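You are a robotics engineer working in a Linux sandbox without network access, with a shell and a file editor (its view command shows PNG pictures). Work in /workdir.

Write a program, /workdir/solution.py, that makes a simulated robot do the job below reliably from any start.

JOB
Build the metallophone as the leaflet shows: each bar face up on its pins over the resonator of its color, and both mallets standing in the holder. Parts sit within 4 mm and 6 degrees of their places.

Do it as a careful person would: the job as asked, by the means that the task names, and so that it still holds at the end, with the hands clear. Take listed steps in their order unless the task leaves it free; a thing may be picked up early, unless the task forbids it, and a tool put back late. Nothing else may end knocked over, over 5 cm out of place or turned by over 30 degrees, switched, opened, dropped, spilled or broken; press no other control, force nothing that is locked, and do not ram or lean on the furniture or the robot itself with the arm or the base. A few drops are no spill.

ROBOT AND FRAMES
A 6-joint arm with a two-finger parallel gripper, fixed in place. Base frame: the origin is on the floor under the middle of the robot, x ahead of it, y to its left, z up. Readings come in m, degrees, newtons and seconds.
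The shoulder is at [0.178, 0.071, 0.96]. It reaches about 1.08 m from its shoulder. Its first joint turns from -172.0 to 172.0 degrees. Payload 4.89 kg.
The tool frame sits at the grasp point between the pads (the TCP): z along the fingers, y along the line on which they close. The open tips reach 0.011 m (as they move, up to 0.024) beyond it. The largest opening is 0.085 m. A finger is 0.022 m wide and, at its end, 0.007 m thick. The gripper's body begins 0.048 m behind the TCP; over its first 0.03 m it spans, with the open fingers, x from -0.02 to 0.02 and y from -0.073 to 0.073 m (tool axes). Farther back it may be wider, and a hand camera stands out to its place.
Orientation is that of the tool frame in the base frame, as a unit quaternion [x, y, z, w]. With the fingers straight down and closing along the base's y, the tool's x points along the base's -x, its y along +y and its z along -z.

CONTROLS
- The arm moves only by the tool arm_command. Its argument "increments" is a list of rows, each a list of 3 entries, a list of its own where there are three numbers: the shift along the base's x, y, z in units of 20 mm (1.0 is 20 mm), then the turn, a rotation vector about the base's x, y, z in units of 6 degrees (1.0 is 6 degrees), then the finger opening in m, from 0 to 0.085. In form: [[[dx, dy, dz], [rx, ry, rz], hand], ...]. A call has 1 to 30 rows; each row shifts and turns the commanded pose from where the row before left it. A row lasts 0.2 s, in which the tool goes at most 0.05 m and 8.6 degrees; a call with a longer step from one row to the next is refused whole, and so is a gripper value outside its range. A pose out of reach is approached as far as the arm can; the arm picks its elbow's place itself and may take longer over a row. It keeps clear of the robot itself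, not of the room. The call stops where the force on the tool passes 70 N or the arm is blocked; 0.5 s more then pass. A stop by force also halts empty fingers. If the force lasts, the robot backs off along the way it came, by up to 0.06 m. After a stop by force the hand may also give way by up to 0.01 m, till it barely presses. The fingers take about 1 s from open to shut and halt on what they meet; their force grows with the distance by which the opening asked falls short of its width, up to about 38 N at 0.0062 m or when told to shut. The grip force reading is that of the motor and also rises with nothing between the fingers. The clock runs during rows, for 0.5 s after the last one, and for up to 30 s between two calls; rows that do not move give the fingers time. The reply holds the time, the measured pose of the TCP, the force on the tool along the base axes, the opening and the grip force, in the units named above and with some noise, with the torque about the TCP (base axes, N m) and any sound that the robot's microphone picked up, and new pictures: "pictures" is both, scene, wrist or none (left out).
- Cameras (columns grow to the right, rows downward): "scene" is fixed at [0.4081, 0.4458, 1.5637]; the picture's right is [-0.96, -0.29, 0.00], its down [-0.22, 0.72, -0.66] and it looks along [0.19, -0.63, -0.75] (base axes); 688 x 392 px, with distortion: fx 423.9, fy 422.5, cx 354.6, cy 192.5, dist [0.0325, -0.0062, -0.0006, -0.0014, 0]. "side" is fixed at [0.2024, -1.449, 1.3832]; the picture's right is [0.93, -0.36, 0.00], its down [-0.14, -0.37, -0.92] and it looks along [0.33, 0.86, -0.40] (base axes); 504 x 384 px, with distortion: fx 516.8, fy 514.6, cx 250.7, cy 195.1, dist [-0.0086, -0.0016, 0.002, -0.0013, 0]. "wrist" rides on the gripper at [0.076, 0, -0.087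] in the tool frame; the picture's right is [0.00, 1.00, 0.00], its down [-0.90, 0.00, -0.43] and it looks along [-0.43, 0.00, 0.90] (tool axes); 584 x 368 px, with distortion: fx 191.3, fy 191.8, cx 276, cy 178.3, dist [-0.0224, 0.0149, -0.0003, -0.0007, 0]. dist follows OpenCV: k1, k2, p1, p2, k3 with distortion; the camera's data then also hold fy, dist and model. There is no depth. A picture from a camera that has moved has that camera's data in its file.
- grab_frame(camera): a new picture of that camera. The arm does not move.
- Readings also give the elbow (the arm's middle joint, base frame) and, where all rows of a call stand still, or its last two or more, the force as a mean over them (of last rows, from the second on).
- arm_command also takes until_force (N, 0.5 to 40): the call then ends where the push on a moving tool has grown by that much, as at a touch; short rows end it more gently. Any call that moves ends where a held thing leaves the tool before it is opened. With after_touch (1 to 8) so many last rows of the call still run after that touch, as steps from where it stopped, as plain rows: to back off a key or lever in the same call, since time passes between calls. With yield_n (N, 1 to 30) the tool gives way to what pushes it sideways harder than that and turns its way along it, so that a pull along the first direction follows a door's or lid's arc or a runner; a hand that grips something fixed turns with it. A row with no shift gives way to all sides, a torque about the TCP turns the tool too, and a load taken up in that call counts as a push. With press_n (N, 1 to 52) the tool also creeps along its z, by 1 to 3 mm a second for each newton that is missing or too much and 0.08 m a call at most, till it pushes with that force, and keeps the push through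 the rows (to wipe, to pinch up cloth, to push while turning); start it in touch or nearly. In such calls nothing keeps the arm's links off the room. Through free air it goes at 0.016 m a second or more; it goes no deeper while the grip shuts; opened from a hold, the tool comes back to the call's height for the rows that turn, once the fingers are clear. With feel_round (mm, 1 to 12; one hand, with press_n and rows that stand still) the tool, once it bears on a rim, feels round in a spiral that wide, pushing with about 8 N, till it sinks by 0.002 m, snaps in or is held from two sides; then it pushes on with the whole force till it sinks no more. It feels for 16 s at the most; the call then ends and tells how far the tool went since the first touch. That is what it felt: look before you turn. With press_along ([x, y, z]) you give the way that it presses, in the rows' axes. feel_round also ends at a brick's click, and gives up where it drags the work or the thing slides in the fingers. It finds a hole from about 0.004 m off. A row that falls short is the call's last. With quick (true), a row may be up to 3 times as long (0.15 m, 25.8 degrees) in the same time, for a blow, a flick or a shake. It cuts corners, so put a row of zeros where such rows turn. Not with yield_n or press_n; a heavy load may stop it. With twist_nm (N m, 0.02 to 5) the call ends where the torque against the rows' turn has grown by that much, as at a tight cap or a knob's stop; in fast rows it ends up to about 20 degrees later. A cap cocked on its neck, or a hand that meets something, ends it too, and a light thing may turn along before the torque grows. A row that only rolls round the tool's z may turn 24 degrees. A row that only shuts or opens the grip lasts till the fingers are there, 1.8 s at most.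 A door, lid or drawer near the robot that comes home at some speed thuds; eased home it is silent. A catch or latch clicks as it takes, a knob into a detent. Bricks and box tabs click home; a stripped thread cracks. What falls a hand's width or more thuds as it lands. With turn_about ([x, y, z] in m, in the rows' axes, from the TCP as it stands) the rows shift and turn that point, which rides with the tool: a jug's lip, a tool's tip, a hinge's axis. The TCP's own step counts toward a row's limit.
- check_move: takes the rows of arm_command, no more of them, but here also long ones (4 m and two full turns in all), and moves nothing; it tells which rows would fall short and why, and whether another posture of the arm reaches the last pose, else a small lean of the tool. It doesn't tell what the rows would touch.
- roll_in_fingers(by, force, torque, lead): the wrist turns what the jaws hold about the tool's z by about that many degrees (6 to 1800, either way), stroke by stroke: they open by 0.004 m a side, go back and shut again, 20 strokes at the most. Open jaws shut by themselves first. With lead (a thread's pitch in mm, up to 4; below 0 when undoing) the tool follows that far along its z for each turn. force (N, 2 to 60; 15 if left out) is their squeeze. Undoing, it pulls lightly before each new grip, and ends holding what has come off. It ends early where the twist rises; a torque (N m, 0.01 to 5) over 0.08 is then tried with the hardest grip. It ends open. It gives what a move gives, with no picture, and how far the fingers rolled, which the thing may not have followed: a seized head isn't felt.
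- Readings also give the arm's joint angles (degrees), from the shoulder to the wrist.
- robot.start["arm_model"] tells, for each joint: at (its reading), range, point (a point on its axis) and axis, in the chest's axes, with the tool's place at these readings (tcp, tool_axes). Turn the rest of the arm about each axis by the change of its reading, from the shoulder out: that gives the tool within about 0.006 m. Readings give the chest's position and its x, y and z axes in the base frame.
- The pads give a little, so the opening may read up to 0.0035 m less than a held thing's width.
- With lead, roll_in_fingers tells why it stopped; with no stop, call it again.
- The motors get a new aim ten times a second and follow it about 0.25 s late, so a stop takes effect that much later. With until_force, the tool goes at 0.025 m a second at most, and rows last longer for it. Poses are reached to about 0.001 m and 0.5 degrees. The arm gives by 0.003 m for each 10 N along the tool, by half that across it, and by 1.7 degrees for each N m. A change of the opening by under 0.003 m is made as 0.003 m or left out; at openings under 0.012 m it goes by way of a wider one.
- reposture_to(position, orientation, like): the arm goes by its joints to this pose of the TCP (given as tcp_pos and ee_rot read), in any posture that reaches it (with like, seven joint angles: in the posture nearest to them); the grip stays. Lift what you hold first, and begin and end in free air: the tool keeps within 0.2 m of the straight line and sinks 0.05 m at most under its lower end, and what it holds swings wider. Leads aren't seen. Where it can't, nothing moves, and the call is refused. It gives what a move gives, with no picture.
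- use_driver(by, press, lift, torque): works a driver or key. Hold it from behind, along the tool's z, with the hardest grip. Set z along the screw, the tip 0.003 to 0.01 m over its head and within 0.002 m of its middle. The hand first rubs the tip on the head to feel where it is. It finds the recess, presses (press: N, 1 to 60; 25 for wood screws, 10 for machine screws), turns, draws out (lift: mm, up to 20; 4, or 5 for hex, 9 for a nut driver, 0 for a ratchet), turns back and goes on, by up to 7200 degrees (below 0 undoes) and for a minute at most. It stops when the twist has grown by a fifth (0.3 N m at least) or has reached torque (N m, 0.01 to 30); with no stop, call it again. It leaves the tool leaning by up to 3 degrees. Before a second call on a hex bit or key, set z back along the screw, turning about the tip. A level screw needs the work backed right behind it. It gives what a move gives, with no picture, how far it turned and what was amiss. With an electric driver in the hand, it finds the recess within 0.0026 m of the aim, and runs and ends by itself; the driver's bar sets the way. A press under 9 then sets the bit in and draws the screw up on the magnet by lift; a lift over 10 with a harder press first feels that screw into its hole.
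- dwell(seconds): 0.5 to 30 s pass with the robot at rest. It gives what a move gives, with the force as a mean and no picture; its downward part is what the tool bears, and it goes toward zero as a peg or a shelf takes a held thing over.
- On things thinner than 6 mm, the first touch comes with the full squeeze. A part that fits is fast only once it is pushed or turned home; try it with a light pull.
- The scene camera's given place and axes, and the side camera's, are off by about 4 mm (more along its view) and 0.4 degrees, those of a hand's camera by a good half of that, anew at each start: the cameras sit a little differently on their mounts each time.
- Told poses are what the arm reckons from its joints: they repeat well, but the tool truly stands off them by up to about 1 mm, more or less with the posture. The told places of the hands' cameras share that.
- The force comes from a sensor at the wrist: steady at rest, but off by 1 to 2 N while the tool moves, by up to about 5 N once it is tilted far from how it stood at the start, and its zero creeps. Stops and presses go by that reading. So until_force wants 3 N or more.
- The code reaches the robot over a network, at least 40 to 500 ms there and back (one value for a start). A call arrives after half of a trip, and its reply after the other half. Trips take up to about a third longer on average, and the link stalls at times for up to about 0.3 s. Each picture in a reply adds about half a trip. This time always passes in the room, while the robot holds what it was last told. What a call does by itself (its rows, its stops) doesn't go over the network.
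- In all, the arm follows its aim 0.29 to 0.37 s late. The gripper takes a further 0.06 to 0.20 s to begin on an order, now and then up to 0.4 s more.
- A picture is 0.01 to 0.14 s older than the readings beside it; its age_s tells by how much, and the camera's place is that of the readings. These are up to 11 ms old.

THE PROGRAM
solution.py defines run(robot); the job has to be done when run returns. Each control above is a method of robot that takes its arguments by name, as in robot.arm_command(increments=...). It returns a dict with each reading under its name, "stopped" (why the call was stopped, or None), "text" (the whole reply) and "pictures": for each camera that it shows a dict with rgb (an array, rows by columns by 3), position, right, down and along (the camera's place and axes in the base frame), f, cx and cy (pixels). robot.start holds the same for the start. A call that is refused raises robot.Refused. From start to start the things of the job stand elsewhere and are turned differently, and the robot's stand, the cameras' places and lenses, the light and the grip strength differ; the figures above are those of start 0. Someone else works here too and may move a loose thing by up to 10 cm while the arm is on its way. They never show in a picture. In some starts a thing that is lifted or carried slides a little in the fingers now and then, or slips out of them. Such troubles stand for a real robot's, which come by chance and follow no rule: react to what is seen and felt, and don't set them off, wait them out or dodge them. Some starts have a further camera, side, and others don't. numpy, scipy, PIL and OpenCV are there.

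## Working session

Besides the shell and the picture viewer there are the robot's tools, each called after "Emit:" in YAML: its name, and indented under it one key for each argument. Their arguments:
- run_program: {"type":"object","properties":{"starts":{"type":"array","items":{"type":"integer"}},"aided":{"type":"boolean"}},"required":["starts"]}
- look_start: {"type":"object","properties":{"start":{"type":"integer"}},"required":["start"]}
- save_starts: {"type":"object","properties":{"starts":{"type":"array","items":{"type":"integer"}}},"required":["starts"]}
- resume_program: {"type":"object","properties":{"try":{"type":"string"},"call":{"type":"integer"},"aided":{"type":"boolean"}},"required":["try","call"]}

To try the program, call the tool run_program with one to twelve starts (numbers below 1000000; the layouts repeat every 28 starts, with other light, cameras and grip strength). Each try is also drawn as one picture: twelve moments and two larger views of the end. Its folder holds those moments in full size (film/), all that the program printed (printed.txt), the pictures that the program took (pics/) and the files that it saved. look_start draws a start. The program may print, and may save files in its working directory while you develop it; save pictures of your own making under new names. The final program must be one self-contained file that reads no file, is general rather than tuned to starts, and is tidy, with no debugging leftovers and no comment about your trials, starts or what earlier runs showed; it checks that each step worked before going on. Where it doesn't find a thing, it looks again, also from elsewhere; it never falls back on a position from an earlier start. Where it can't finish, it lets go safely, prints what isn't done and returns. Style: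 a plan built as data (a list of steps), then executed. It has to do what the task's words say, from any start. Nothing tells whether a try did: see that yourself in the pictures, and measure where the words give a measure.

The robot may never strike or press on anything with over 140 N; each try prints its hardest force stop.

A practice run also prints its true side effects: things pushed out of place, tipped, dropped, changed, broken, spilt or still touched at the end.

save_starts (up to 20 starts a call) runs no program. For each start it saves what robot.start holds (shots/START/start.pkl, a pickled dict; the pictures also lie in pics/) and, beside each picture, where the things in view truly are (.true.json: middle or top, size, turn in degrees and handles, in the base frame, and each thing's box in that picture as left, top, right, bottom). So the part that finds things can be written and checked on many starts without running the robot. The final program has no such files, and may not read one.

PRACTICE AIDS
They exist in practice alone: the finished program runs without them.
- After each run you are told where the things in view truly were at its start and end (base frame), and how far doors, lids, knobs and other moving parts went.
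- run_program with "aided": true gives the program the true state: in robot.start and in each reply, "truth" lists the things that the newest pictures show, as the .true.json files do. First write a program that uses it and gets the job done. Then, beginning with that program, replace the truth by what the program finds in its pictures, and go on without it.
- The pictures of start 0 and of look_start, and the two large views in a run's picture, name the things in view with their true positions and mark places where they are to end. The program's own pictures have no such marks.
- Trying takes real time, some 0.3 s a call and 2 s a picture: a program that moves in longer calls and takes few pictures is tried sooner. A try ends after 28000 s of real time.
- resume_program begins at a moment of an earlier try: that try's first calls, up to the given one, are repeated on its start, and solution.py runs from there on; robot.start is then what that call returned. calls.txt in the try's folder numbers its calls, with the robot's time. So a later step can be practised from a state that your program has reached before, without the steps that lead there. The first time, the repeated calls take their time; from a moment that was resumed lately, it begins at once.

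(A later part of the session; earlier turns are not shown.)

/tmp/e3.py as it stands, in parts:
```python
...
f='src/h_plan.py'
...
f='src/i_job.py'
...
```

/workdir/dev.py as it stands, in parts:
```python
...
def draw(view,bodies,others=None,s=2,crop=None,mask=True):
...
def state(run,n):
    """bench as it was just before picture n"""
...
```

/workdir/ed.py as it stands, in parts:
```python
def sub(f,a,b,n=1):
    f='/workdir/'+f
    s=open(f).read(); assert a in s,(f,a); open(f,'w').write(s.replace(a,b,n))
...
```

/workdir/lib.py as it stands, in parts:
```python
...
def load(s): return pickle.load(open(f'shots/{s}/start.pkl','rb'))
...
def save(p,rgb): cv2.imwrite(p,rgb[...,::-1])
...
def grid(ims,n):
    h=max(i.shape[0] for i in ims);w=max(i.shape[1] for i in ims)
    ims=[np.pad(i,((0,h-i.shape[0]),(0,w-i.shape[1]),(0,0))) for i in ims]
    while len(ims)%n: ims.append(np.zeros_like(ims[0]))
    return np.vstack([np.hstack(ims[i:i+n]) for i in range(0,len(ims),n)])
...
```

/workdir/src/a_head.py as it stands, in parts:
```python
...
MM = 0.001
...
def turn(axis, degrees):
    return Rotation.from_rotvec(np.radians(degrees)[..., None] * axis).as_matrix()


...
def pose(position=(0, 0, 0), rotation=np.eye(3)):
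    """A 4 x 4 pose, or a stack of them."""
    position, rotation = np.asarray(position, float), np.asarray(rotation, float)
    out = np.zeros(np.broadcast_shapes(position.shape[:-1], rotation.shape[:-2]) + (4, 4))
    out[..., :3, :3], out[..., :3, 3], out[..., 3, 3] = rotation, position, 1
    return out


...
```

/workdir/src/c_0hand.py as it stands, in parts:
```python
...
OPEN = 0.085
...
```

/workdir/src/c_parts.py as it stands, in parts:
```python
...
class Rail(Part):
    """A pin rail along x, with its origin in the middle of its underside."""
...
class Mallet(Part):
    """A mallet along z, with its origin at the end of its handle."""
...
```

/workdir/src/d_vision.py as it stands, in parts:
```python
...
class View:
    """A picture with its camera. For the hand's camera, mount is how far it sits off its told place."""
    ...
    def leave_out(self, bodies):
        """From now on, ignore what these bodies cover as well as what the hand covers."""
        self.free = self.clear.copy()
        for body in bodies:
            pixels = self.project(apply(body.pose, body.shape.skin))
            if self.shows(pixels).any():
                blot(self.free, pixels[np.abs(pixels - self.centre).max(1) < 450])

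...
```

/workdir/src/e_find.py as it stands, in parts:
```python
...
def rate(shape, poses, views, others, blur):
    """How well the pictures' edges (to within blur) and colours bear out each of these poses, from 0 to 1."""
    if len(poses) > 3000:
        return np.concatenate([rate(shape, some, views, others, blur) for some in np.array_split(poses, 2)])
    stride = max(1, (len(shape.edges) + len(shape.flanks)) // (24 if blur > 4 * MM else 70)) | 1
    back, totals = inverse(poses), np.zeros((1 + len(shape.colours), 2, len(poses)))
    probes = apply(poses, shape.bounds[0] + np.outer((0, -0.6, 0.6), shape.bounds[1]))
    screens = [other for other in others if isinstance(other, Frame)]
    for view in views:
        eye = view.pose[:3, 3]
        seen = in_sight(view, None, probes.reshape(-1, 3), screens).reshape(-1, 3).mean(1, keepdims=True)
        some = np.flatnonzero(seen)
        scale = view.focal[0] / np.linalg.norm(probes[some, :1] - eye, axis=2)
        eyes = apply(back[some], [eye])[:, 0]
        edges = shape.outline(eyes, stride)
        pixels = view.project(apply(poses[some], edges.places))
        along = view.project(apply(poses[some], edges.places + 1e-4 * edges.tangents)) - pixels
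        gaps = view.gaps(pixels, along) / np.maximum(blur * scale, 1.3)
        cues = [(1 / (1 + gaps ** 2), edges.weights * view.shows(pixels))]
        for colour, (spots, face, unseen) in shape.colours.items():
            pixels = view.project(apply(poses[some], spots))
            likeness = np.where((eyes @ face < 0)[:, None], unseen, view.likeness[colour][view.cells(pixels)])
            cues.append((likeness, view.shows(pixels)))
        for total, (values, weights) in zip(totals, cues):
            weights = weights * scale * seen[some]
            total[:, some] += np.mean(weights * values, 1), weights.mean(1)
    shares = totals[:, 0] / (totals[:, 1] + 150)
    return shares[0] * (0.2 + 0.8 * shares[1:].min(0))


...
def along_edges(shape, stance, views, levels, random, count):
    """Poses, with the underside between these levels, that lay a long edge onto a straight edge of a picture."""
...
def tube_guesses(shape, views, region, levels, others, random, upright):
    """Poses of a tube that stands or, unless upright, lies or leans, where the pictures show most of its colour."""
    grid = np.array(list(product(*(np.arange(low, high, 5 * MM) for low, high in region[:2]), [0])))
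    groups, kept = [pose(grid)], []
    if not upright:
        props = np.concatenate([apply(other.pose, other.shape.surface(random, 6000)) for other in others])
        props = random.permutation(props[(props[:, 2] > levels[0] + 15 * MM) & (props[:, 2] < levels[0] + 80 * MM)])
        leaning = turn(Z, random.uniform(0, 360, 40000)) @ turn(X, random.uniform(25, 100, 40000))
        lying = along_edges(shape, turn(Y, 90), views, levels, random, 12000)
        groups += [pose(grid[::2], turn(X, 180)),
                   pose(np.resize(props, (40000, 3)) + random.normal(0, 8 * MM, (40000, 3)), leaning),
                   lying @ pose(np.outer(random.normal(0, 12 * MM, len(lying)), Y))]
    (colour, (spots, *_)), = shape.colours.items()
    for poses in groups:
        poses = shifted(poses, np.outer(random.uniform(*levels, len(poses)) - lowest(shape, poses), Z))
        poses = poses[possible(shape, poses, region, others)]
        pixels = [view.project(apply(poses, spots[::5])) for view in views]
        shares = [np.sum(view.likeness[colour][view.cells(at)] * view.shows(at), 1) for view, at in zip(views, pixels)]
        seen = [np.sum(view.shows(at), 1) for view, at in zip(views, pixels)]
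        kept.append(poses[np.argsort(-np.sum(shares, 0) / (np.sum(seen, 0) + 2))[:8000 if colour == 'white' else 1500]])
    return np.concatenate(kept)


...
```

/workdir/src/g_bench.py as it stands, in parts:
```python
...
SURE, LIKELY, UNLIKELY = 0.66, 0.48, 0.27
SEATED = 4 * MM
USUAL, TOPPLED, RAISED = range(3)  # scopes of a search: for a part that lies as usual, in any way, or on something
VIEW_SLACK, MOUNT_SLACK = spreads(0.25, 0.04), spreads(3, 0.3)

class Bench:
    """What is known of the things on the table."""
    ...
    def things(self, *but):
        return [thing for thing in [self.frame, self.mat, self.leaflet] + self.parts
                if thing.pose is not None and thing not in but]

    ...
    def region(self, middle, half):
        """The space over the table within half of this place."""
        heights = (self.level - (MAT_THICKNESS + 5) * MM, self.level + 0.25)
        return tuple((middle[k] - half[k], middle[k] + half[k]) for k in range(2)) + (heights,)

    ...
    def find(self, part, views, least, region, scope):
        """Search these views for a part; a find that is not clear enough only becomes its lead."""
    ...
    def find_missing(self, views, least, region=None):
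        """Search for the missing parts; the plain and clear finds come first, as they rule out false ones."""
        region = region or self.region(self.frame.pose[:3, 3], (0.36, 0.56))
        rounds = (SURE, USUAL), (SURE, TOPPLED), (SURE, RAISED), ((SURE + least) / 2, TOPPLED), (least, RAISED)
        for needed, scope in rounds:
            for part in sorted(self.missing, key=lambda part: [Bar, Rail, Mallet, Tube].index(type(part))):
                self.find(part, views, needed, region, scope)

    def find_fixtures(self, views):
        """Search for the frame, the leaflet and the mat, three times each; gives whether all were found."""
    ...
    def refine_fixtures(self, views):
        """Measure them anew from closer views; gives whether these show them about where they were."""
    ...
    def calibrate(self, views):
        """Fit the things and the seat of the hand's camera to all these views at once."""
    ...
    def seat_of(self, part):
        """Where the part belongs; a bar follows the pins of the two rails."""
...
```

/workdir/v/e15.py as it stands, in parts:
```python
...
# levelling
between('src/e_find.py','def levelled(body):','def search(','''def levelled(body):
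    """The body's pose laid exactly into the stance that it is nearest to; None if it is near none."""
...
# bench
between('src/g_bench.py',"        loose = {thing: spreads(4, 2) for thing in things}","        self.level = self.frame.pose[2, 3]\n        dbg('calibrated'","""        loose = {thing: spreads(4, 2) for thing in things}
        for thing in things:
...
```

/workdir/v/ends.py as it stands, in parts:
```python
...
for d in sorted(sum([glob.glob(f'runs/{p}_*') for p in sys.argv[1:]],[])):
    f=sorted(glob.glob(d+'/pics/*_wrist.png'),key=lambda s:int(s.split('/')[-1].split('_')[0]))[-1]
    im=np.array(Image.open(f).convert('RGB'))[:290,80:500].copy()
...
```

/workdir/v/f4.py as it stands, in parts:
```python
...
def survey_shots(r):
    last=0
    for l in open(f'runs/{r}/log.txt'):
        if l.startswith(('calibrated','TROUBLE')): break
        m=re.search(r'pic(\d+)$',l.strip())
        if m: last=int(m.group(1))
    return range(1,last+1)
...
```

View /workdir/runs/032_start4017/film.png

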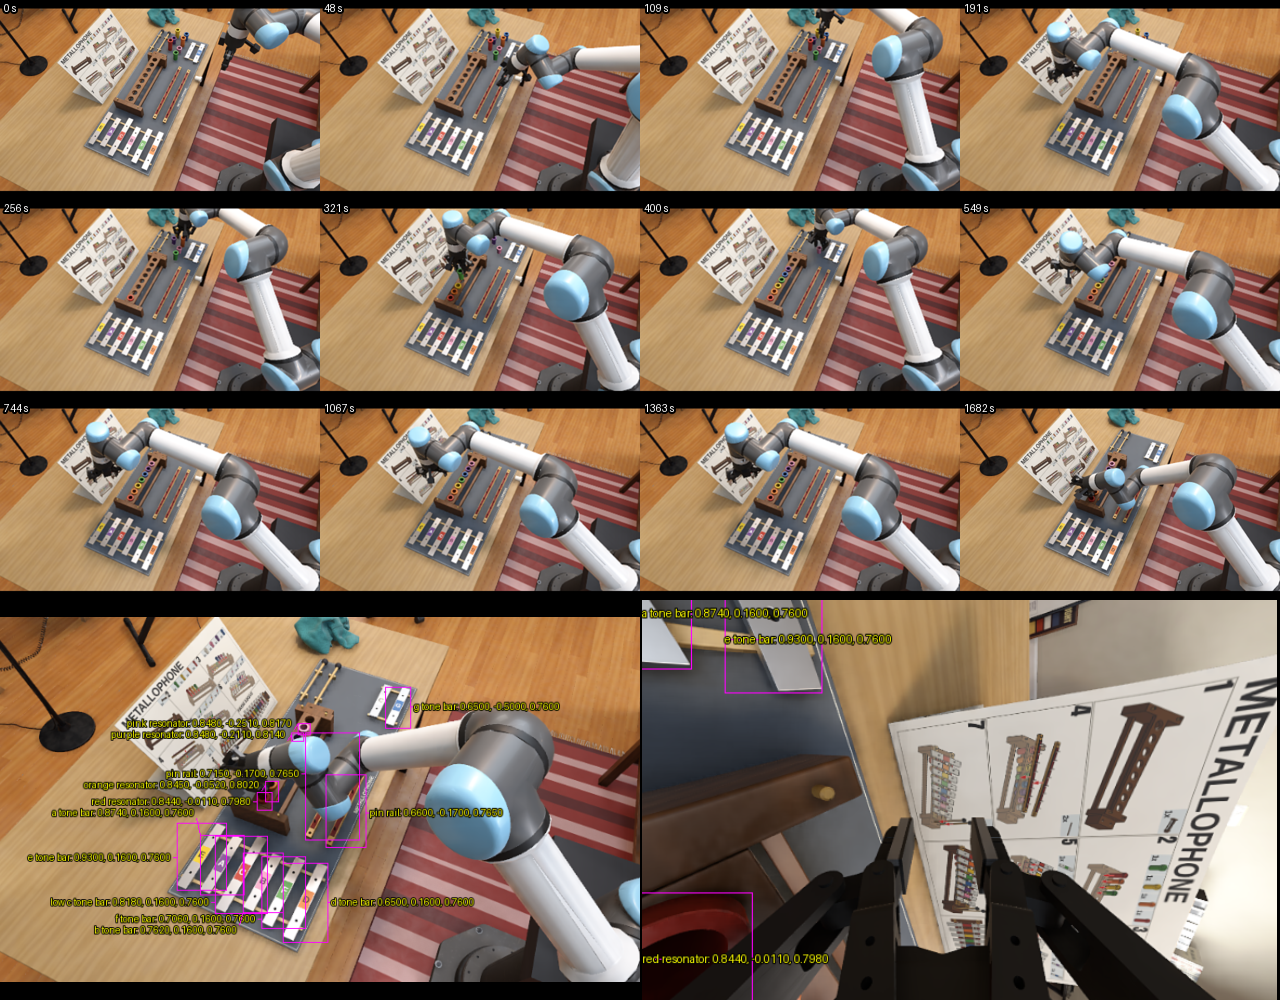

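```bash
cd /workdir && cat dev.py; cat debug.py; cat v/g1.py; ls runs/032_start4017/pics | grep wrist.png | tr '\n' ' ' | sed 's/_wrist.png//g'; cat runs/032_start4017/pics/013_wrist.json
```

```text
import glob,pickle,numpy as np,cv2,re
from lib import *
def dbg(*a): pass
for f in sorted(glob.glob('src/*.py')):
    exec(compile(open(f).read(),f,'exec'))
np.set_printoptions(precision=4,suppress=True,linewidth=160)
def shots(run): return {re.sub(r'.*shot_\d+_|\.pkl','',f):pickle.load(open(f,'rb')) for f in sorted(glob.glob(f'runs/{run}/shot_*.pkl'))}
def draw(view,bodies,others=None,s=2,crop=None,mask=True):
    im=view.rgb.copy()
    if mask: im[view.free==0]=im[view.free==0]*.6+[0,0,90]
    im=big(im.clip(0,255).astype(np.uint8),s)
    for b in bodies:
        if b.pose is None: continue
        e=visible_edges(view,b,others if others is not None else bodies)
        for u,v in view.project(apply(b.pose,e.places)):
            cv2.circle(im,(int(((u+.5)*s-.5)*8),int(((v+.5)*s-.5)*8)),int(4*s*.9),(0,255,255),-1,cv2.LINE_AA,3)
    if crop: x0,y0,x1,y1=[int(c*s) for c in crop]; im=im[y0:y1,x0:x1]
    return im
def mmdeg(T): return np.round(step_of(T) * [1e3, 1e3, 1e3, 57.296, 57.296, 57.296], 2)
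def nominal(F,n):
    parts=[*map(Tube,range(8)),Rail(1),Rail(-1),*map(Bar,range(8)),Mallet(1),Mallet(-1)]
    b=Bench(parts); b.frame.pose=pose(F); b.level=F[2]
    for p in parts[:n]: p.pose=b.seat_of(p); p.seated=True
    return b
def shot(run,n):
    c=pickle.load(open(f'runs/{run}/shot_{n:03d}_{n}.pkl','rb')); v=View(c,c['mount'],c['w']); v.tool=v.told@inverse(HAND_CAMERA); return v

def state(run,n):
    """bench as it was just before picture n"""
    c=pickle.load(open(f'runs/{run}/shot_{n:03d}_{n}.pkl','rb')); s=c['state']
    b=Bench([*map(Tube,range(8)),Rail(1),Rail(-1),*map(Bar,range(8)),Mallet(1),Mallet(-1)]); b.level=s['level']
    for t in [b.frame,b.mat,b.leaflet]+b.parts: t.pose=s['poses'].get(t.name)
    for p in b.parts: p.seated=p.name in s['seated']
    v=shot(run,n); b.part=next((p for p in b.parts if p.name==s['part']),None); b.in_hand=s['in_hand']
    if b.in_hand is not None: b.part.pose=v.tool@b.in_hand
    return b,v


import pickle, time
np.set_printoptions(precision=4, suppress=True, linewidth=200)
_N = [0, 0]; _B = []
def log(*a):
    with open('log.txt', 'a') as f: print(*a, file=f)
def mmdeg(T): return np.round(step_of(T) * [1e3, 1e3, 1e3, 57.296, 57.296, 57.296], 2)
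def dbg(what, *a):
    if what == 'picture':
        arm, view, picture = a
        c = dict(picture); c['w'] = min(arm.width, OPEN); c['mount'] = arm.mount.copy(); c['truth'] = arm.reply.get('truth')
        view.n = _N[0]
        import gc
        if not _B: _B.extend(o for o in gc.get_objects() if type(o).__name__ == 'Builder' and hasattr(o, 'bench'))
        if _B: b = _B[0]; c['state'] = dict(poses={t.name: t.pose for t in b.bench.things()}, seated=[p.name for p in b.bench.parts if p.seated], level=b.bench.level, in_hand=b.in_hand if b.hold else None, part=b.part and b.part.name)
        pickle.dump(c, open(f'shot_{_N[0]:03d}_{_N[0]}.pkl', 'wb')); _N[0] += 1
    elif what == 'sent':
        arm, rows, o = a; r = arm.reply; _N[1] += 1
        log(f"   c{_N[1]} t={r['time_s']:.1f} n={len(rows)} p={np.round(arm.pose[:3,3]*1e3,1)} f={r['ft_force']} w={r['gripper_width']*1e3:.1f} g={r['grasp_force']}", o or '', r['stopped'] or '', r.get('sound') or '', f'pic{_N[0]}' if 'pictures' in o else '')
    else:
        log(what, *a)
# offline relocation of a dropped part: g1.py run:first-last:partname
from dev import *
import sys,time,dev
def d(w,*a):
    if w=='find': print('  ',w,*a)
dev.dbg=d
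ims=[]
for a in sys.argv[1:]:
    r,ns=a.split(':'); n0,n1=map(int,ns.split('-'))
    b,v=state(r,n0); views=[shot(r,n) for n in range(n0,n1+1)]; p=b.part; p.pose=None
    T=np.array([v.pose for v in views]); place=np.mean([t[:3,3]+t[:3,2]*(b.level-t[2,3])/t[2,2] for t in T],0)
    t0=time.time(); b.find_missing(views,SURE,b.region(place,(.3,.3))); print(a,p.name,round(time.time()-t0),'s')
    if p.pose is None: p.pose=p.lead
    else:
        t0=time.time(); c,sp=choose_take(b,p)
        if c.grip is None: print('   no grip')
        else:
            goal=b.seat_of(p) if c.rest is None else c.rest; t1,t2=p.pose@c.grip.tools[c.take],goal@c.grip.tools[c.leave]
            print(f'   carry {c.cost:.1f} stops {c.grip.stops} gcost {c.grip.cost:.1f} tilt {angle(t1[:3,2],-Z):.0f}>{angle(t2[:3,2],-Z):.0f} goal tilt {angle(goal[:3,2],Z):.0f}',(goal[:3,3]-b.frame.pose[:3,3]).round(3),c.drop,round(time.time()-t0),'s')
    ims+=[draw(v,[p],b.things(),s=1,mask=False) for v in views[:3]]
save('v/a.png',grid(ims,3))
000 002 005 007 010 013 015 018 020 023 026 028 031 033 036 038 041 043 046 048 051 053 057 059 062 064 066 069 072 076 079 085 087 092 094 099 101 106 108 113 115 120 122 126 129 133 135 140 142 146 149 153 155 160 162 166 169 173 175 177 179 182 184 186 188 190 192 194 197 200 202 205 207 209 211 216 218 220 222 225 227 229 231 233 235 237 239 241 244 246 248 250 255 257 259 261 264 266 268 270 272 274 276 278 280 283 285 287 289 293 297 299 301 303 305 307 310 312 314 316 318 320 323 325 328 330 332 334 336 341 343 345 347 349 351 353 355 357 359 361 364 366 368 370 372 374 379 381 383 385 387 389 391 393 395 397 399 403 405 407 409 411 413 415 420 422 424 426 428 430 432 434 436 438 440 442 445 447 449 451 453 458 460 462 464 466 468 470 472 474 476 478 480 482 485 487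 489 491 494 496 {"position": [0.6644, -0.5023, 0.9997], "right": [0.0059, 1.0, -0.0044], "down": [0.9025, -0.0035, 0.4307], "along": [0.4307, -0.0065, -0.9025], "f": 191.3, "cx": 276.0, "cy": 178.3, "fy": 191.8, "dist": [-0.0224, 0.0149, -0.0003, -0.0007, 0], "model": "radial", "age_s": 0.023}
```

```bash
cd /workdir && export OMP_NUM_THREADS=1 && cat > v/r1.py <<'E'
# replay of a final-build run's survey from its pics/ folder
from dev import *
import sys,json,dev,time,os
from PIL import Image
def pic(run,name):
    c=json.load(open(f'runs/{run}/pics/{name}.json')); c['rgb']=np.array(Image.open(f'runs/{run}/pics/{name}.png').convert('RGB')); return c
def names(run): return sorted(f[:-4] for f in os.listdir(f'runs/{run}/pics') if f.endswith('wrist.png'))
def newbench(): return Bench([*map(Tube,range(8)),Rail(1),Rail(-1),*map(Bar,range(8)),Mallet(1),Mallet(-1)])
if __name__=='__main__':
    def d(w,*a):
        if w in('find','refined','calibrated') and (w!='find' or len(a)<3 or a[1]<.66 or 'white' in a[0]): print('  ',w,*a,flush=True)
    dev.dbg=d
    run=sys.argv[1]; N=names(run); mount=np.eye(4); b=newbench()
    V=[View(pic(run,n),mount,OPEN) for n in N[1:16]]
    room=[View(pic(run,f'000_{c}')) for c in('scene','side') if os.path.exists(f'runs/{run}/pics/000_{c}.png')]
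    print(b.find_fixtures(V[:4]+room), b.refine_fixtures(V))
    b.find_missing(V,LIKELY); b.calibrate(V)
    pickle.dump(dict(poses={t.name:t.pose for t in b.things()},level=b.level,mount=mount),open(f'v/{run}.pkl','wb'))
    w=b.parts[7]; print(w.pose,w.lead)
    save('v/a.png',grid([draw(v,[w],b.things(),s=1,mask=False) for v in V],4))
E
PYTHONPATH=$PYTHONPATH:/workdir python3 v/r1.py 032_start4017
```

```text
   find frame 0.76
   find frame 0.76
   find frame 0.76
   find leaflet 0.71
   find leaflet 0.74
   find leaflet 0.74
   find mat 0.86
   find mat 0.86
   find mat 0.86
   calibrated [-0.3   0.84  2.32  0.11  0.19  0.05] [ 0.8498 -0.1515  0.7504]
   calibrated [-0.25  1.08  2.03  0.12  0.18  0.04] [ 0.8498 -0.1514  0.7506]
   calibrated [-0.19  1.18  1.88  0.12  0.17  0.03] [ 0.8498 -0.1513  0.7507]
   calibrated [-0.16  1.21  1.81  0.12  0.17  0.02] [ 0.8498 -0.1513  0.7508]
   refined 0.92
True True
   find D bar 0.34 [ 19.4 -59.1  15.9] 25.9 0
   find near mallet 0.63 [  35.8 -345.9   16.6] 90.0 0
   find white resonator 0.34 [-205.5    6.2   19.4] 131.3 0
   find D bar 0.5 [146.8 -56.1  12.1] 57.4 1
   find white resonator 0.45 [-207.9    4.5    9.4] 102.9 1
   find white resonator 0.43 [-208.7    4.2    6.5] 81.9 2
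   find white resonator 0.67 [-258.5 -166.4    6.5] 81.9 1
   calibrated [0.27 0.06 2.89 0.1  0.11 0.05] [ 0.8497 -0.1513  0.7494]
[[-0.1453 -0.0433 -0.9884  0.5724]
 [-0.0812 -0.9952  0.0555 -0.3162]
 [-0.986   0.0883  0.1411  0.7589]
 [ 0.      0.      0.      1.    ]] None
```

View /workdir/v/a.png

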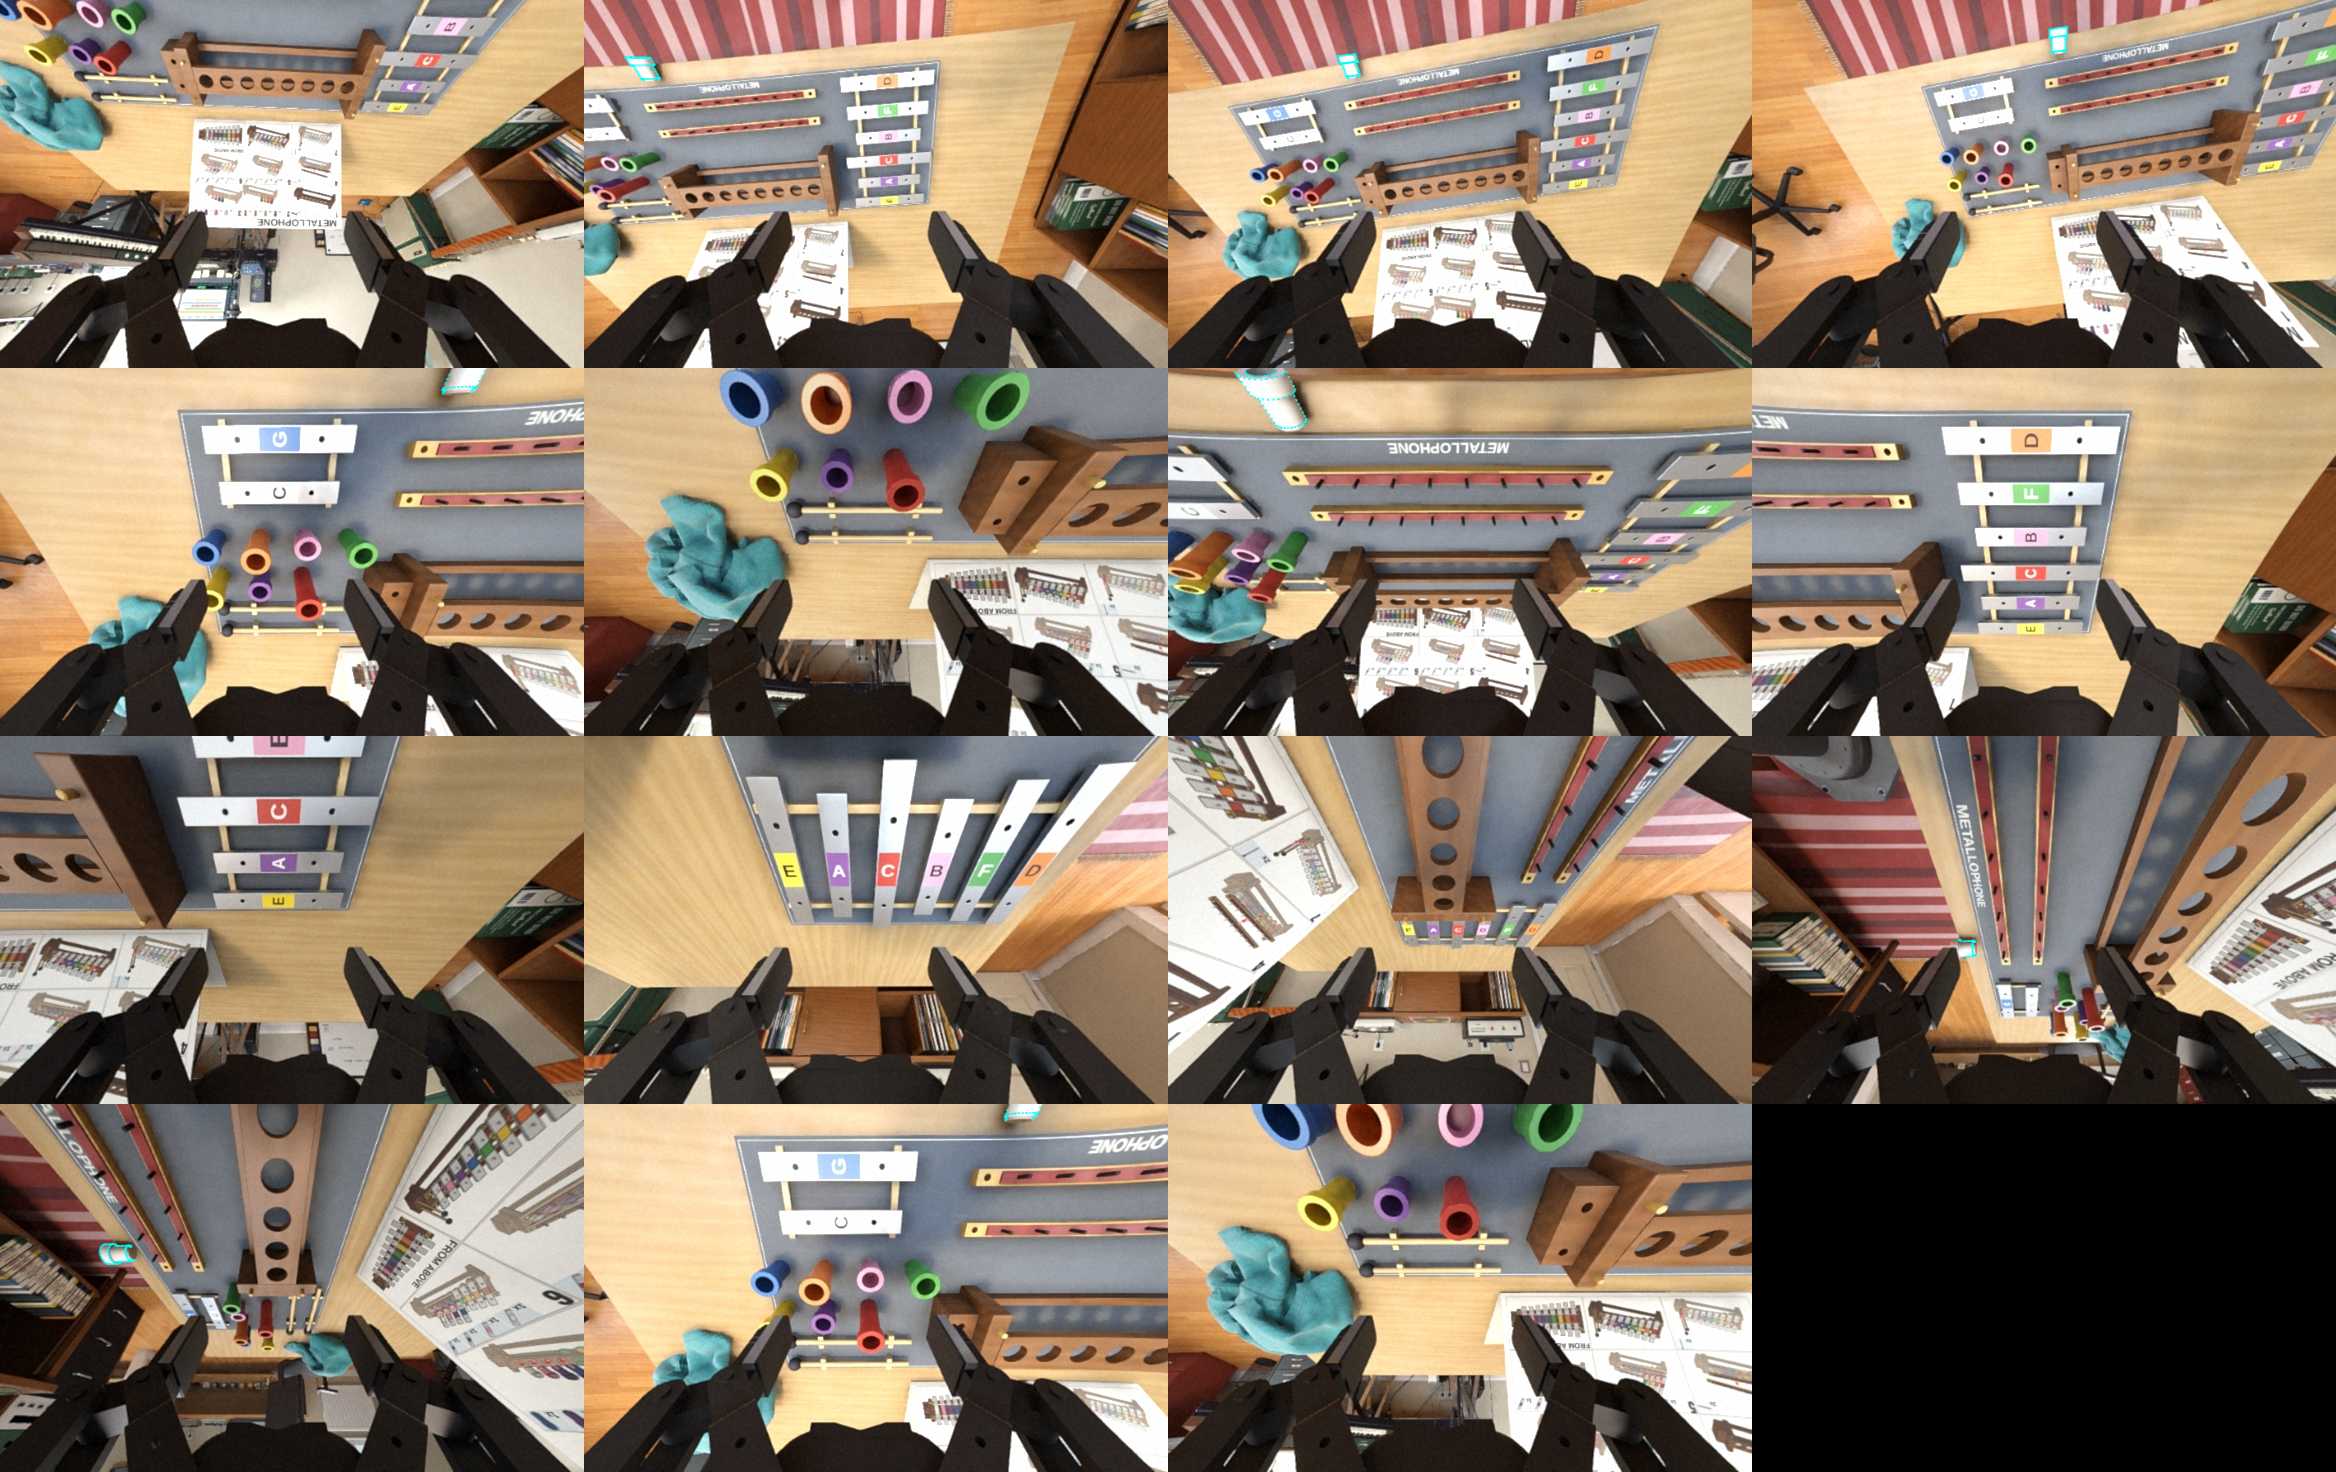

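```bash
cd /workdir && export OMP_NUM_THREADS=1 && cat > v/r2.py <<'E'
from v.r1 import *
run=sys.argv[1]; N=names(run); a,z=int(sys.argv[2]),int(sys.argv[3]); ims=[]
for n in N:
    if a<=int(n[:3])<=z:
        c=pic(run,n); im=cv2.resize(c['rgb'][...,:3],(292,184),interpolation=cv2.INTER_AREA).copy(); cv2.putText(im,n[:3],(3,178),0,.6,(255,255,0),2); ims.append(im)
save('v/a.png',grid(ims,6))
E
PYTHONPATH=$PYTHONPATH:/workdir python3 v/r2.py 032_start4017 33 250
```

```text
(no output)
```

View /workdir/v/a.png

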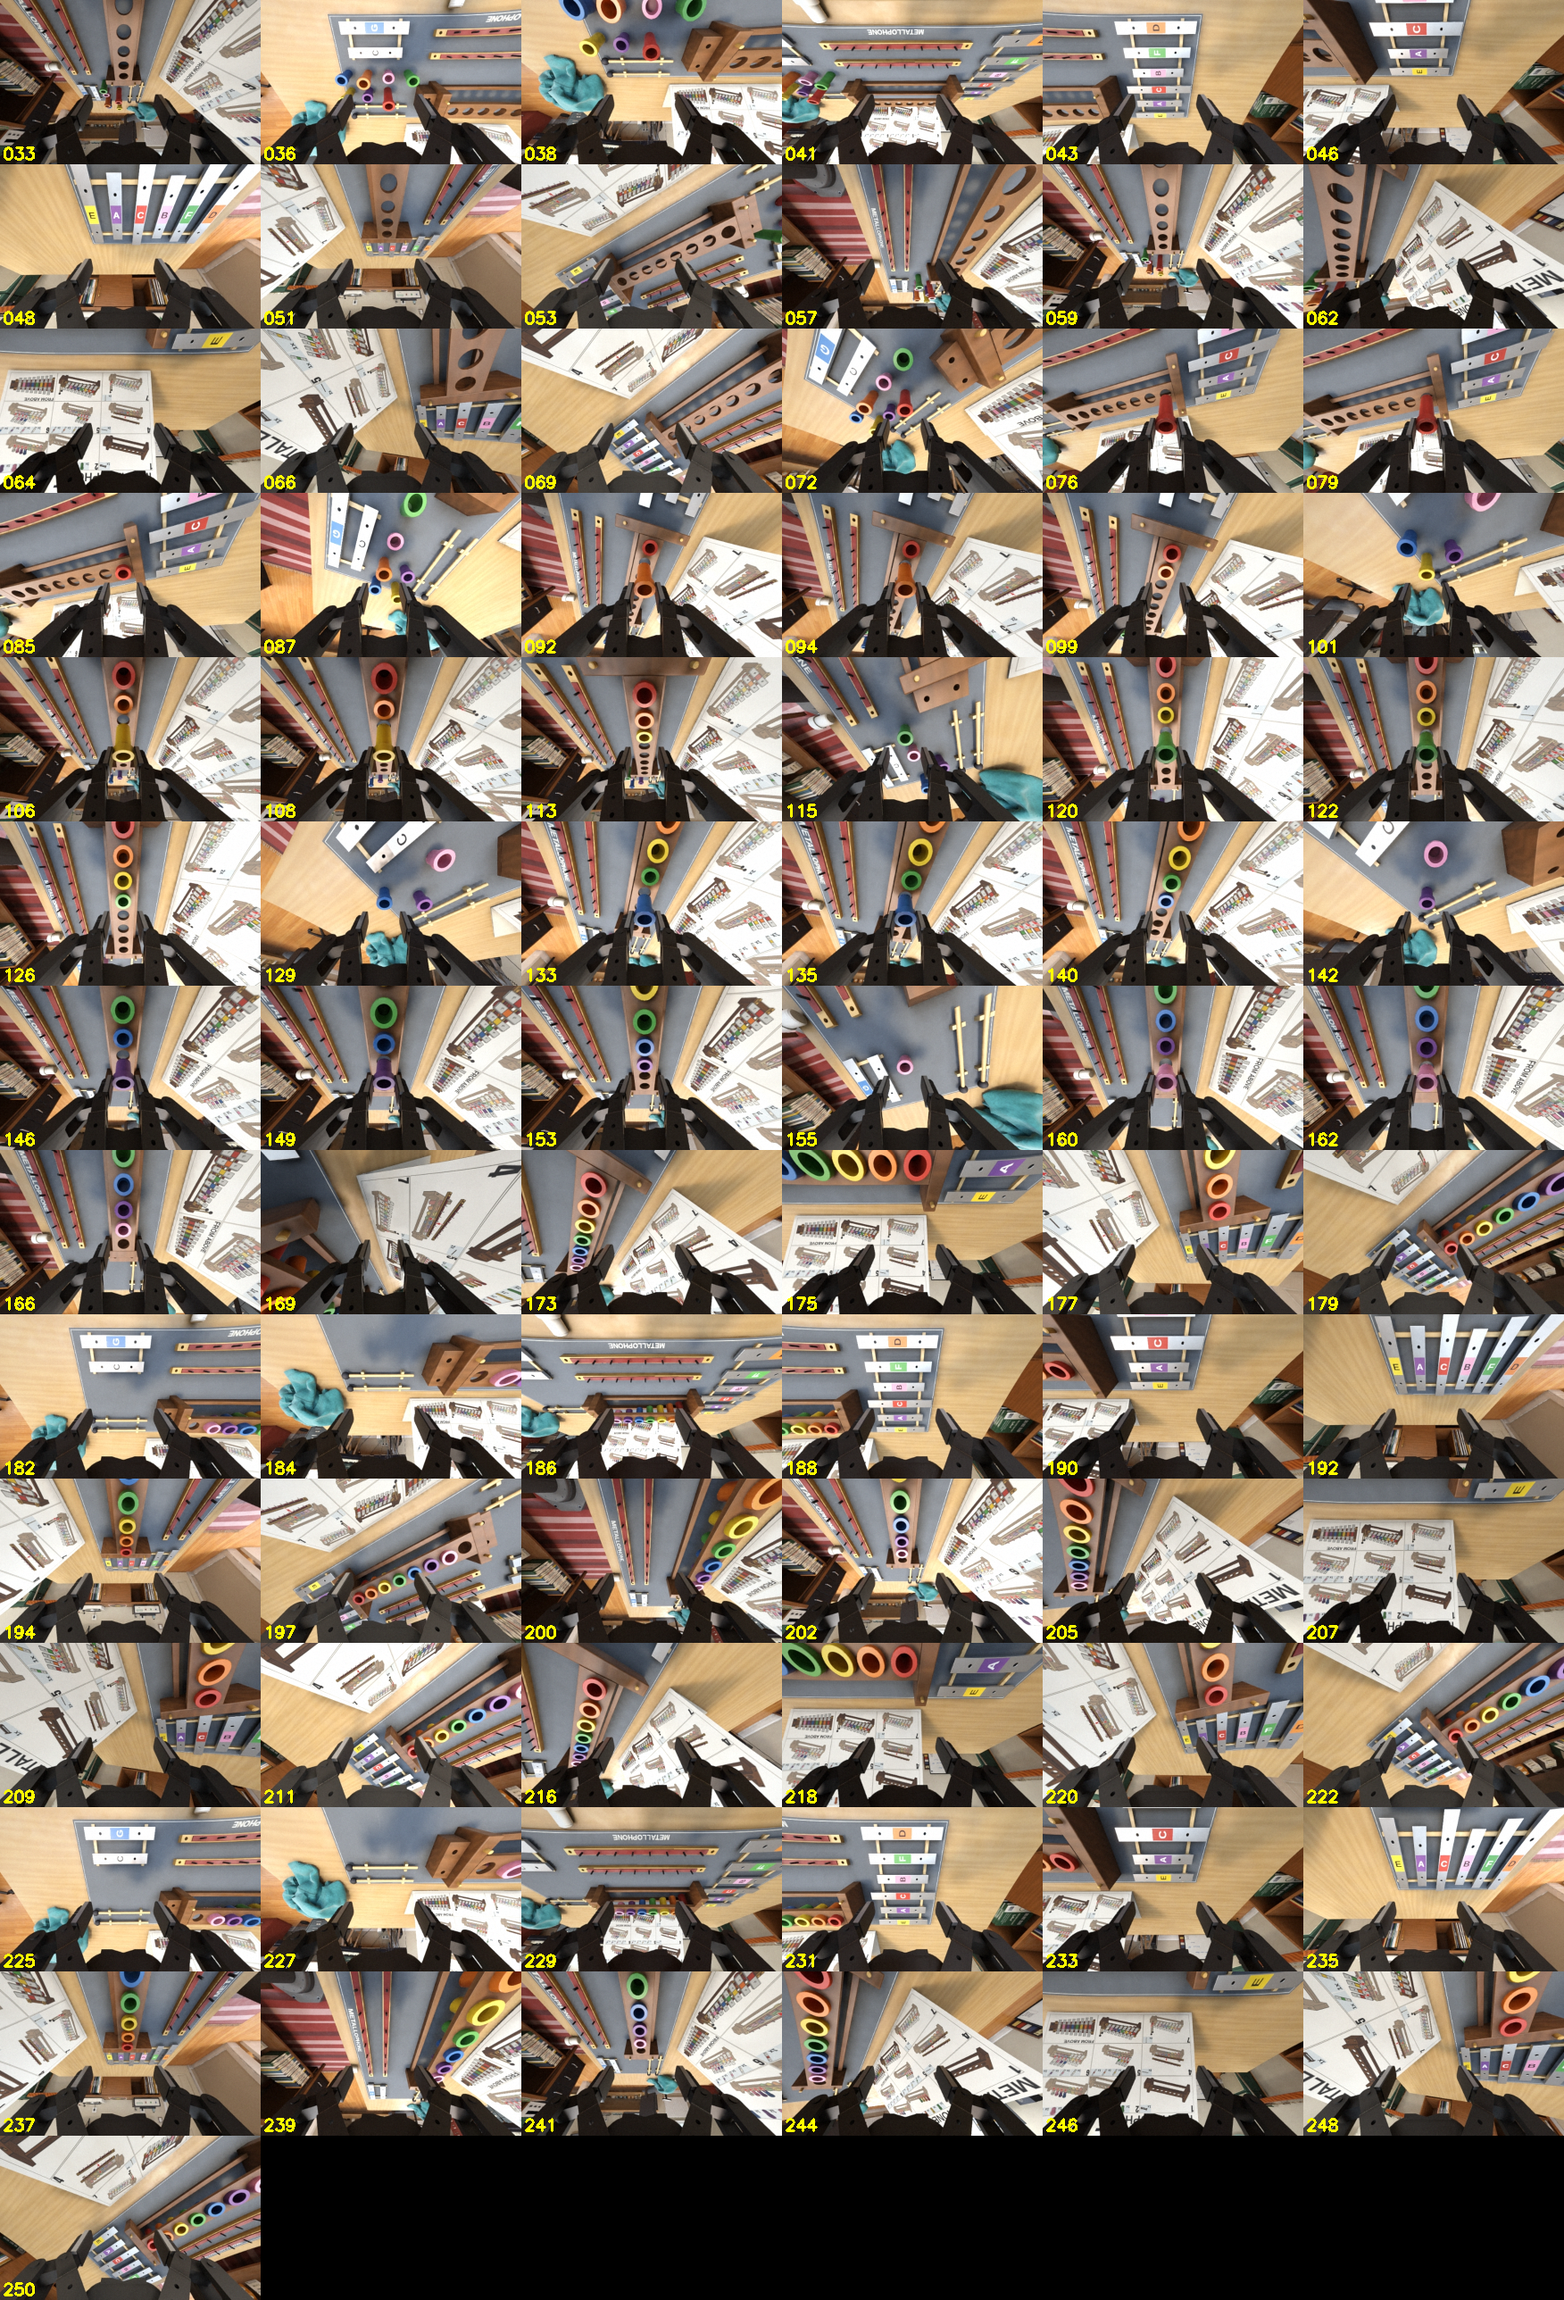

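```bash
cd /workdir && for r in runs/01[48]_* runs/02[0167]_* runs/031_*; do s=${r##*start}; l=$((s%28)); case $l in 0|13|17|18|20|23) echo "== $r layout $l: $(grep -h 'find white\|measure white' $r/log.txt | head -9 | sed 's/white resonator//; s/  */ /g' | cut -c1-52 | tr '\n' ';')";; esac; done
```

```text
== runs/014_start0 layout 0: find 0.57 [ 135.3 -121.7 11.3] 61.5;find 0.6 [ 136.1 -121.6 11.2] 58.9;find 0.6 [ 136.2 -121.4 11.2] 58.5;measure [0.62] [-0.81 0.33 -0.95 1.06 0.61 0. ];
== runs/014_start13 layout 13: find 0.46 [161.8 116.3 32.5] 37.8;find 0.65 [-258.3 -166.2 6.6] 83.6;find 0.45 [154.2 115.3 27.3] 36.2;find 0.65 [-258.2 -166.3 6.6] 83.6;measure [0.69] [-0.69 -0.63 0.79 -0.75 0.92 0. ];
== runs/018_start41 layout 13: find 0.58 [-256.8 -165.1 7. ] 81.9;
== runs/018_start45 layout 17: find 0.41 [ 135.6 -115.8 15. ] 157.5;find 0.58 [ 135. -116.9 10.1] 60.7;find 0.58 [ 135. -116.9 10.1] 60.2;measure [0.58] [-1.69 -0.72 -0.58 0.09 3.1 0.01];measure [0.64 0.7 ] [ 0.66 0.38 3.86 -0.53 0.36 0.08;
== runs/020_start69 layout 13: find 0.26 [-206.8 -4.7 15.7] 0.0 0;find 0.58 [-257.9 -166.1 6.2] 81.9 1;find 0.58 [-257.9 -166.1 6.3] 81.9 2;find 0.6 [-257.9 -166.1 6.2] 81.9 1;measure [0.7 0.75] [ 0.14 0.33 0.26 -2.06 0.16 0.29];
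== runs/021_start56 layout 0: find 0.58 [ 135.5 -121.6 10.9] 58.9 0;find 0.58 [ 135.6 -121.6 10.8] 58.3 1;find 0.58 [ 135.3 -121.8 11.2] 59.4 2;find 0.58 [ 135.5 -121.6 10.8] 58.4 1;measure [0.59] [-0.32 -0.76 -0.42 -2.86 -0.6 0.01];
== runs/021_start76 layout 20: find 0.65 [ 134.9 -126.4 10.2] 60.9 0;find 0.65 [ 134.8 -126.4 10.2] 61.3 1;find 0.65 [ 134.9 -126.4 10.2] 61.1 2;find 0.65 [ 134.9 -126.4 10.2] 60.8 1;measure [0.59] [-1.88 0.1 -0.51 -2.43 3.32 -0.07];measure [0.62 0.4 ] [-0.7 -0.44 -0.63 -0.63 0.97 -0.;
== runs/027_start158 layout 18: find 0.65 [130. -36.2 5.6] 81.9 0;find 0.65 [129.8 -36. 5.6] 81.9 1;find 0.65 [129.8 -36. 5.6] 81.9 2;find 0.65 [129.7 -36. 5.6] 81.9 1;measure [0.58 0.67] [-0.16 0.05 0.08 1.05 0.28 0. ];measure [0.61 0.63] [ 0.12 0.34 2.12 -0.31 -0.14 0. ;
== runs/027_start163 layout 23: find 0.67 [128.5 -48.9 5.8] 81.9 0;measure [0.58 0.73] [ 0.14 0.31 -0.11 0.36 -0.3 -0. ;measure [0.6 0.71] [0.24 1. 1.37 0.3 0.24 0. ];
== runs/031_start129 layout 17: find 0.56 [ 136.2 -117.2 10.7] 54.0 0;find 0.57 [ 135.8 -116.9 10.4] 57.4 1;find 0.59 [ 135.3 -116.9 10.3] 59.0 2;find 0.59 [ 135.3 -116.9 10.3] 59.4 1;measure [0.61] [ 0.16 0.97 -0.86 3.67 -2.63 -0.08];measure [0.62 0.33] [ 0.18 0.1 0.04 0.12 -0.05 -0. ];measure [0.68 0.72] [ 0.53 -1.55 3.51 -0.04 0.04 -0.;
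== runs/031_start130 layout 18: find 0.72 [129.8 -36.2 5.9] 81.9 0;measure [0.68 0.77] [0.42 0.22 1.38 0. 1.46 0. ];measure [0.59 0.67] [ 0.29 1.25 1.57 -0.45 0.12 -0. ;
== runs/031_start135 layout 23: find 0.63 [128.5 -49. 6.2] 81.9 0;find 0.64 [128.6 -49.1 6.1] 81.9 1;find 0.64 [128.5 -49.1 6.2] 81.9 2;find 0.64 [128.5 -49. 6.1] 81.9 1;measure [0.53 0.63] [ 0.35 0.11 -0.39 0.13 0.73 0. ];measure [0.56 0.54] [-0.07 1.64 0.5 0.36 3.13 0.01];measure [0.58 0.48] [0. 0.07 0.29 0.14 0.22 0. ];
```

```bash
cd /workdir && export OMP_NUM_THREADS=1 && cat > v/w1.py <<'E'
# hit rate of single search rounds for the white tube
from v.r1 import *
import re
def case(name):
    if ':' in name:
        run,a,z,n=name.split(':'); D=pickle.load(open(f'v/{run}.pkl','rb')); b=newbench(); b.level=D['level']
        for t in [b.frame,b.mat,b.leaflet]+b.parts: t.pose=D['poses'].get(t.name)
        for p in b.parts[:int(n)]: p.pose=b.seat_of(p); p.seated=True
        V=[View(pic(run,k),D['mount'],OPEN) for k in names(run) if int(a)<=int(k[:3])<=int(z)]
    else:
        log=open(f'runs/{name}/log.txt').read(); n=int(re.findall(r'pic(\d+)',log[:log.index('refined')])[-1])
        m=int(re.findall(r'pic(\d+)',log[log.index('STEP fit the red'):])[0])
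        b,v=state(name,m); V=[View(pickle.load(open(f'runs/{name}/shot_{k:03d}_{k}.pkl','rb')),v.mount,OPEN) for k in range(1,n+1)]
    return b,V
CASES=['032_start4017:2:33:0','032_start4017:36:59:0','032_start4017:173:202:7','032_start4017:216:241:7','020_start69','018_start45','021_start56','021_start76','031_start130','031_start135']
if __name__=='__main__':
    scopes=eval(sys.argv[1]); N=int(sys.argv[2]); last=[None]
    def d(w,*a):
        if w=='find': last[0]=a
    dev.dbg=d
    for c in [CASES[int(k)] for k in sys.argv[3].split(',')]:
        b,V=case(c); w=b.parts[7]; true=w.middle; out=[]; t0=time.time()
        for scope in scopes:
            for k in range(N):
                w.pose=w.lead=None; b.find(w,V,0,b.region(b.frame.pose[:3,3],(.36,.56)),scope)
                hit=w.pose is not None and np.linalg.norm(w.middle-true)<.008
                out.append(f"{'*' if hit else ' '}{last[0][1]:.2f}")
            out.append('|')
        print(f'{c:26s}',' '.join(out),round((time.time()-t0)/N/len(scopes),1),'s',flush=True)
E
export PYTHONPATH=$PYTHONPATH:/workdir; (python3 v/w1.py "[1]" 4 0,1,2,3,4 > v/o1.txt 2>&1 &  python3 v/w1.py "[1]" 4 5,6,7,8,9 > v/o2.txt 2>&1; wait); cat v/o1.txt v/o2.txt
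```

```text
032_start4017:2:33:0        0.39  0.31 *0.67  0.38 | 7.5 s
032_start4017:36:59:0       0.40  0.42  0.40  0.39 | 5.5 s
032_start4017:173:202:7     0.44  0.52  0.36  0.32 | 7.2 s
032_start4017:216:241:7     0.25  0.42  0.49  0.32 | 6.6 s
020_start69                *0.61 *0.61 *0.61  0.40 | 7.6 s
018_start45                *0.61 *0.61 *0.61 *0.61 | 7.1 s
021_start56                *0.62 *0.62 *0.62 *0.61 | 7.7 s
021_start76                *0.64 *0.64 *0.64 *0.64 | 7.9 s
031_start130               *0.75 *0.75 *0.75 *0.75 | 8.3 s
031_start135               *0.65 *0.65 *0.65 *0.65 | 7.8 s
```

```bash
cd /workdir && export OMP_NUM_THREADS=1 && python3 - <<'E'
from ed import sub
sub('src/e_find.py', """        lying = along_edges(shape, turn(Y, 90), views, levels, random, 12000)
        groups += [pose(grid[::2], turn(X, 180)),
                   pose(np.resize(props, (40000, 3)) + random.normal(0, 8 * MM, (40000, 3)), leaning),
                   lying @ pose(np.outer(random.normal(0, 12 * MM, len(lying)), Y))]
""", """        lying = turn(Z, random.uniform(0, 360, (3, len(grid)))) @ turn(Y, 85)
        groups += [pose(grid[::2], turn(X, 180)), pose(grid, lying).reshape(-1, 4, 4),
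                   pose(np.resize(props, (40000, 3)) + random.normal(0, 8 * MM, (40000, 3)), leaning)]
""")
sub('src/g_bench.py', """USUAL, TOPPLED, RAISED = range(3)  # scopes of a search: for a part that lies as usual, in any way, or on something
""", """# Scopes of a search: for a part that lies as usual, in any way, on top of something, or clear of the leaflet's print.
USUAL, TOPPLED, RAISED, APART = range(4)
""")
sub('src/g_bench.py', """        for view in views:
            view.leave_out([other for other in others if isinstance(other, Part) and not other.seated])
""", """        masked = [other for other in others if isinstance(other, Part) and not other.seated]
        for view in views:
            view.leave_out(masked + [self.leaflet] * (scope == APART))
""")
sub('src/a_head.py', "    return Rotation.from_rotvec(np.radians(degrees)[..., None] * axis).as_matrix()", "    return Rotation.from_rotvec(np.radians(degrees)[..., None] * axis).as_matrix()")
E
sed -i 's/lying = turn(Z, random.uniform(0, 360, (3, len(grid)))) @ turn(Y, 85)/lying = turn(Z, random.uniform(0, 360, 3 * len(grid))) @ turn(Y, 85)/; s/pose(grid, lying).reshape(-1, 4, 4),/pose(np.tile(grid, (3, 1)), lying),/' src/e_find.py
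export PYTHONPATH=$PYTHONPATH:/workdir; (python3 v/w1.py "[1,3]" 3 0,1,2,3,4 > v/o1.txt 2>&1 &  python3 v/w1.py "[1]" 4 5,6,7,8,9 > v/o2.txt 2>&1; wait); cat v/o1.txt v/o2.txt
```

```text
032_start4017:2:33:0        0.47  0.37  0.31 | *0.67  0.43  0.40 | 9.1 s
032_start4017:36:59:0       0.35  0.39  0.37 |  0.39  0.41  0.39 | 6.6 s
032_start4017:173:202:7     0.37  0.35  0.25 |  0.39  0.37  0.29 | 8.1 s
032_start4017:216:241:7     0.26  0.47  0.21 |  0.27  0.34  0.21 | 7.8 s
020_start69                 0.40  0.41 *0.61 |  0.33 *0.61 *0.62 | 8.5 s
018_start45                *0.61 *0.61 *0.61 *0.59 | 8.8 s
021_start56                *0.62 *0.62 *0.62 *0.62 | 9.7 s
021_start76                *0.64 *0.64 *0.64 *0.64 | 9.5 s
031_start130               *0.75 *0.75 *0.75 *0.75 | 10.2 s
031_start135               *0.65 *0.65 *0.65 *0.65 | 9.8 s
```

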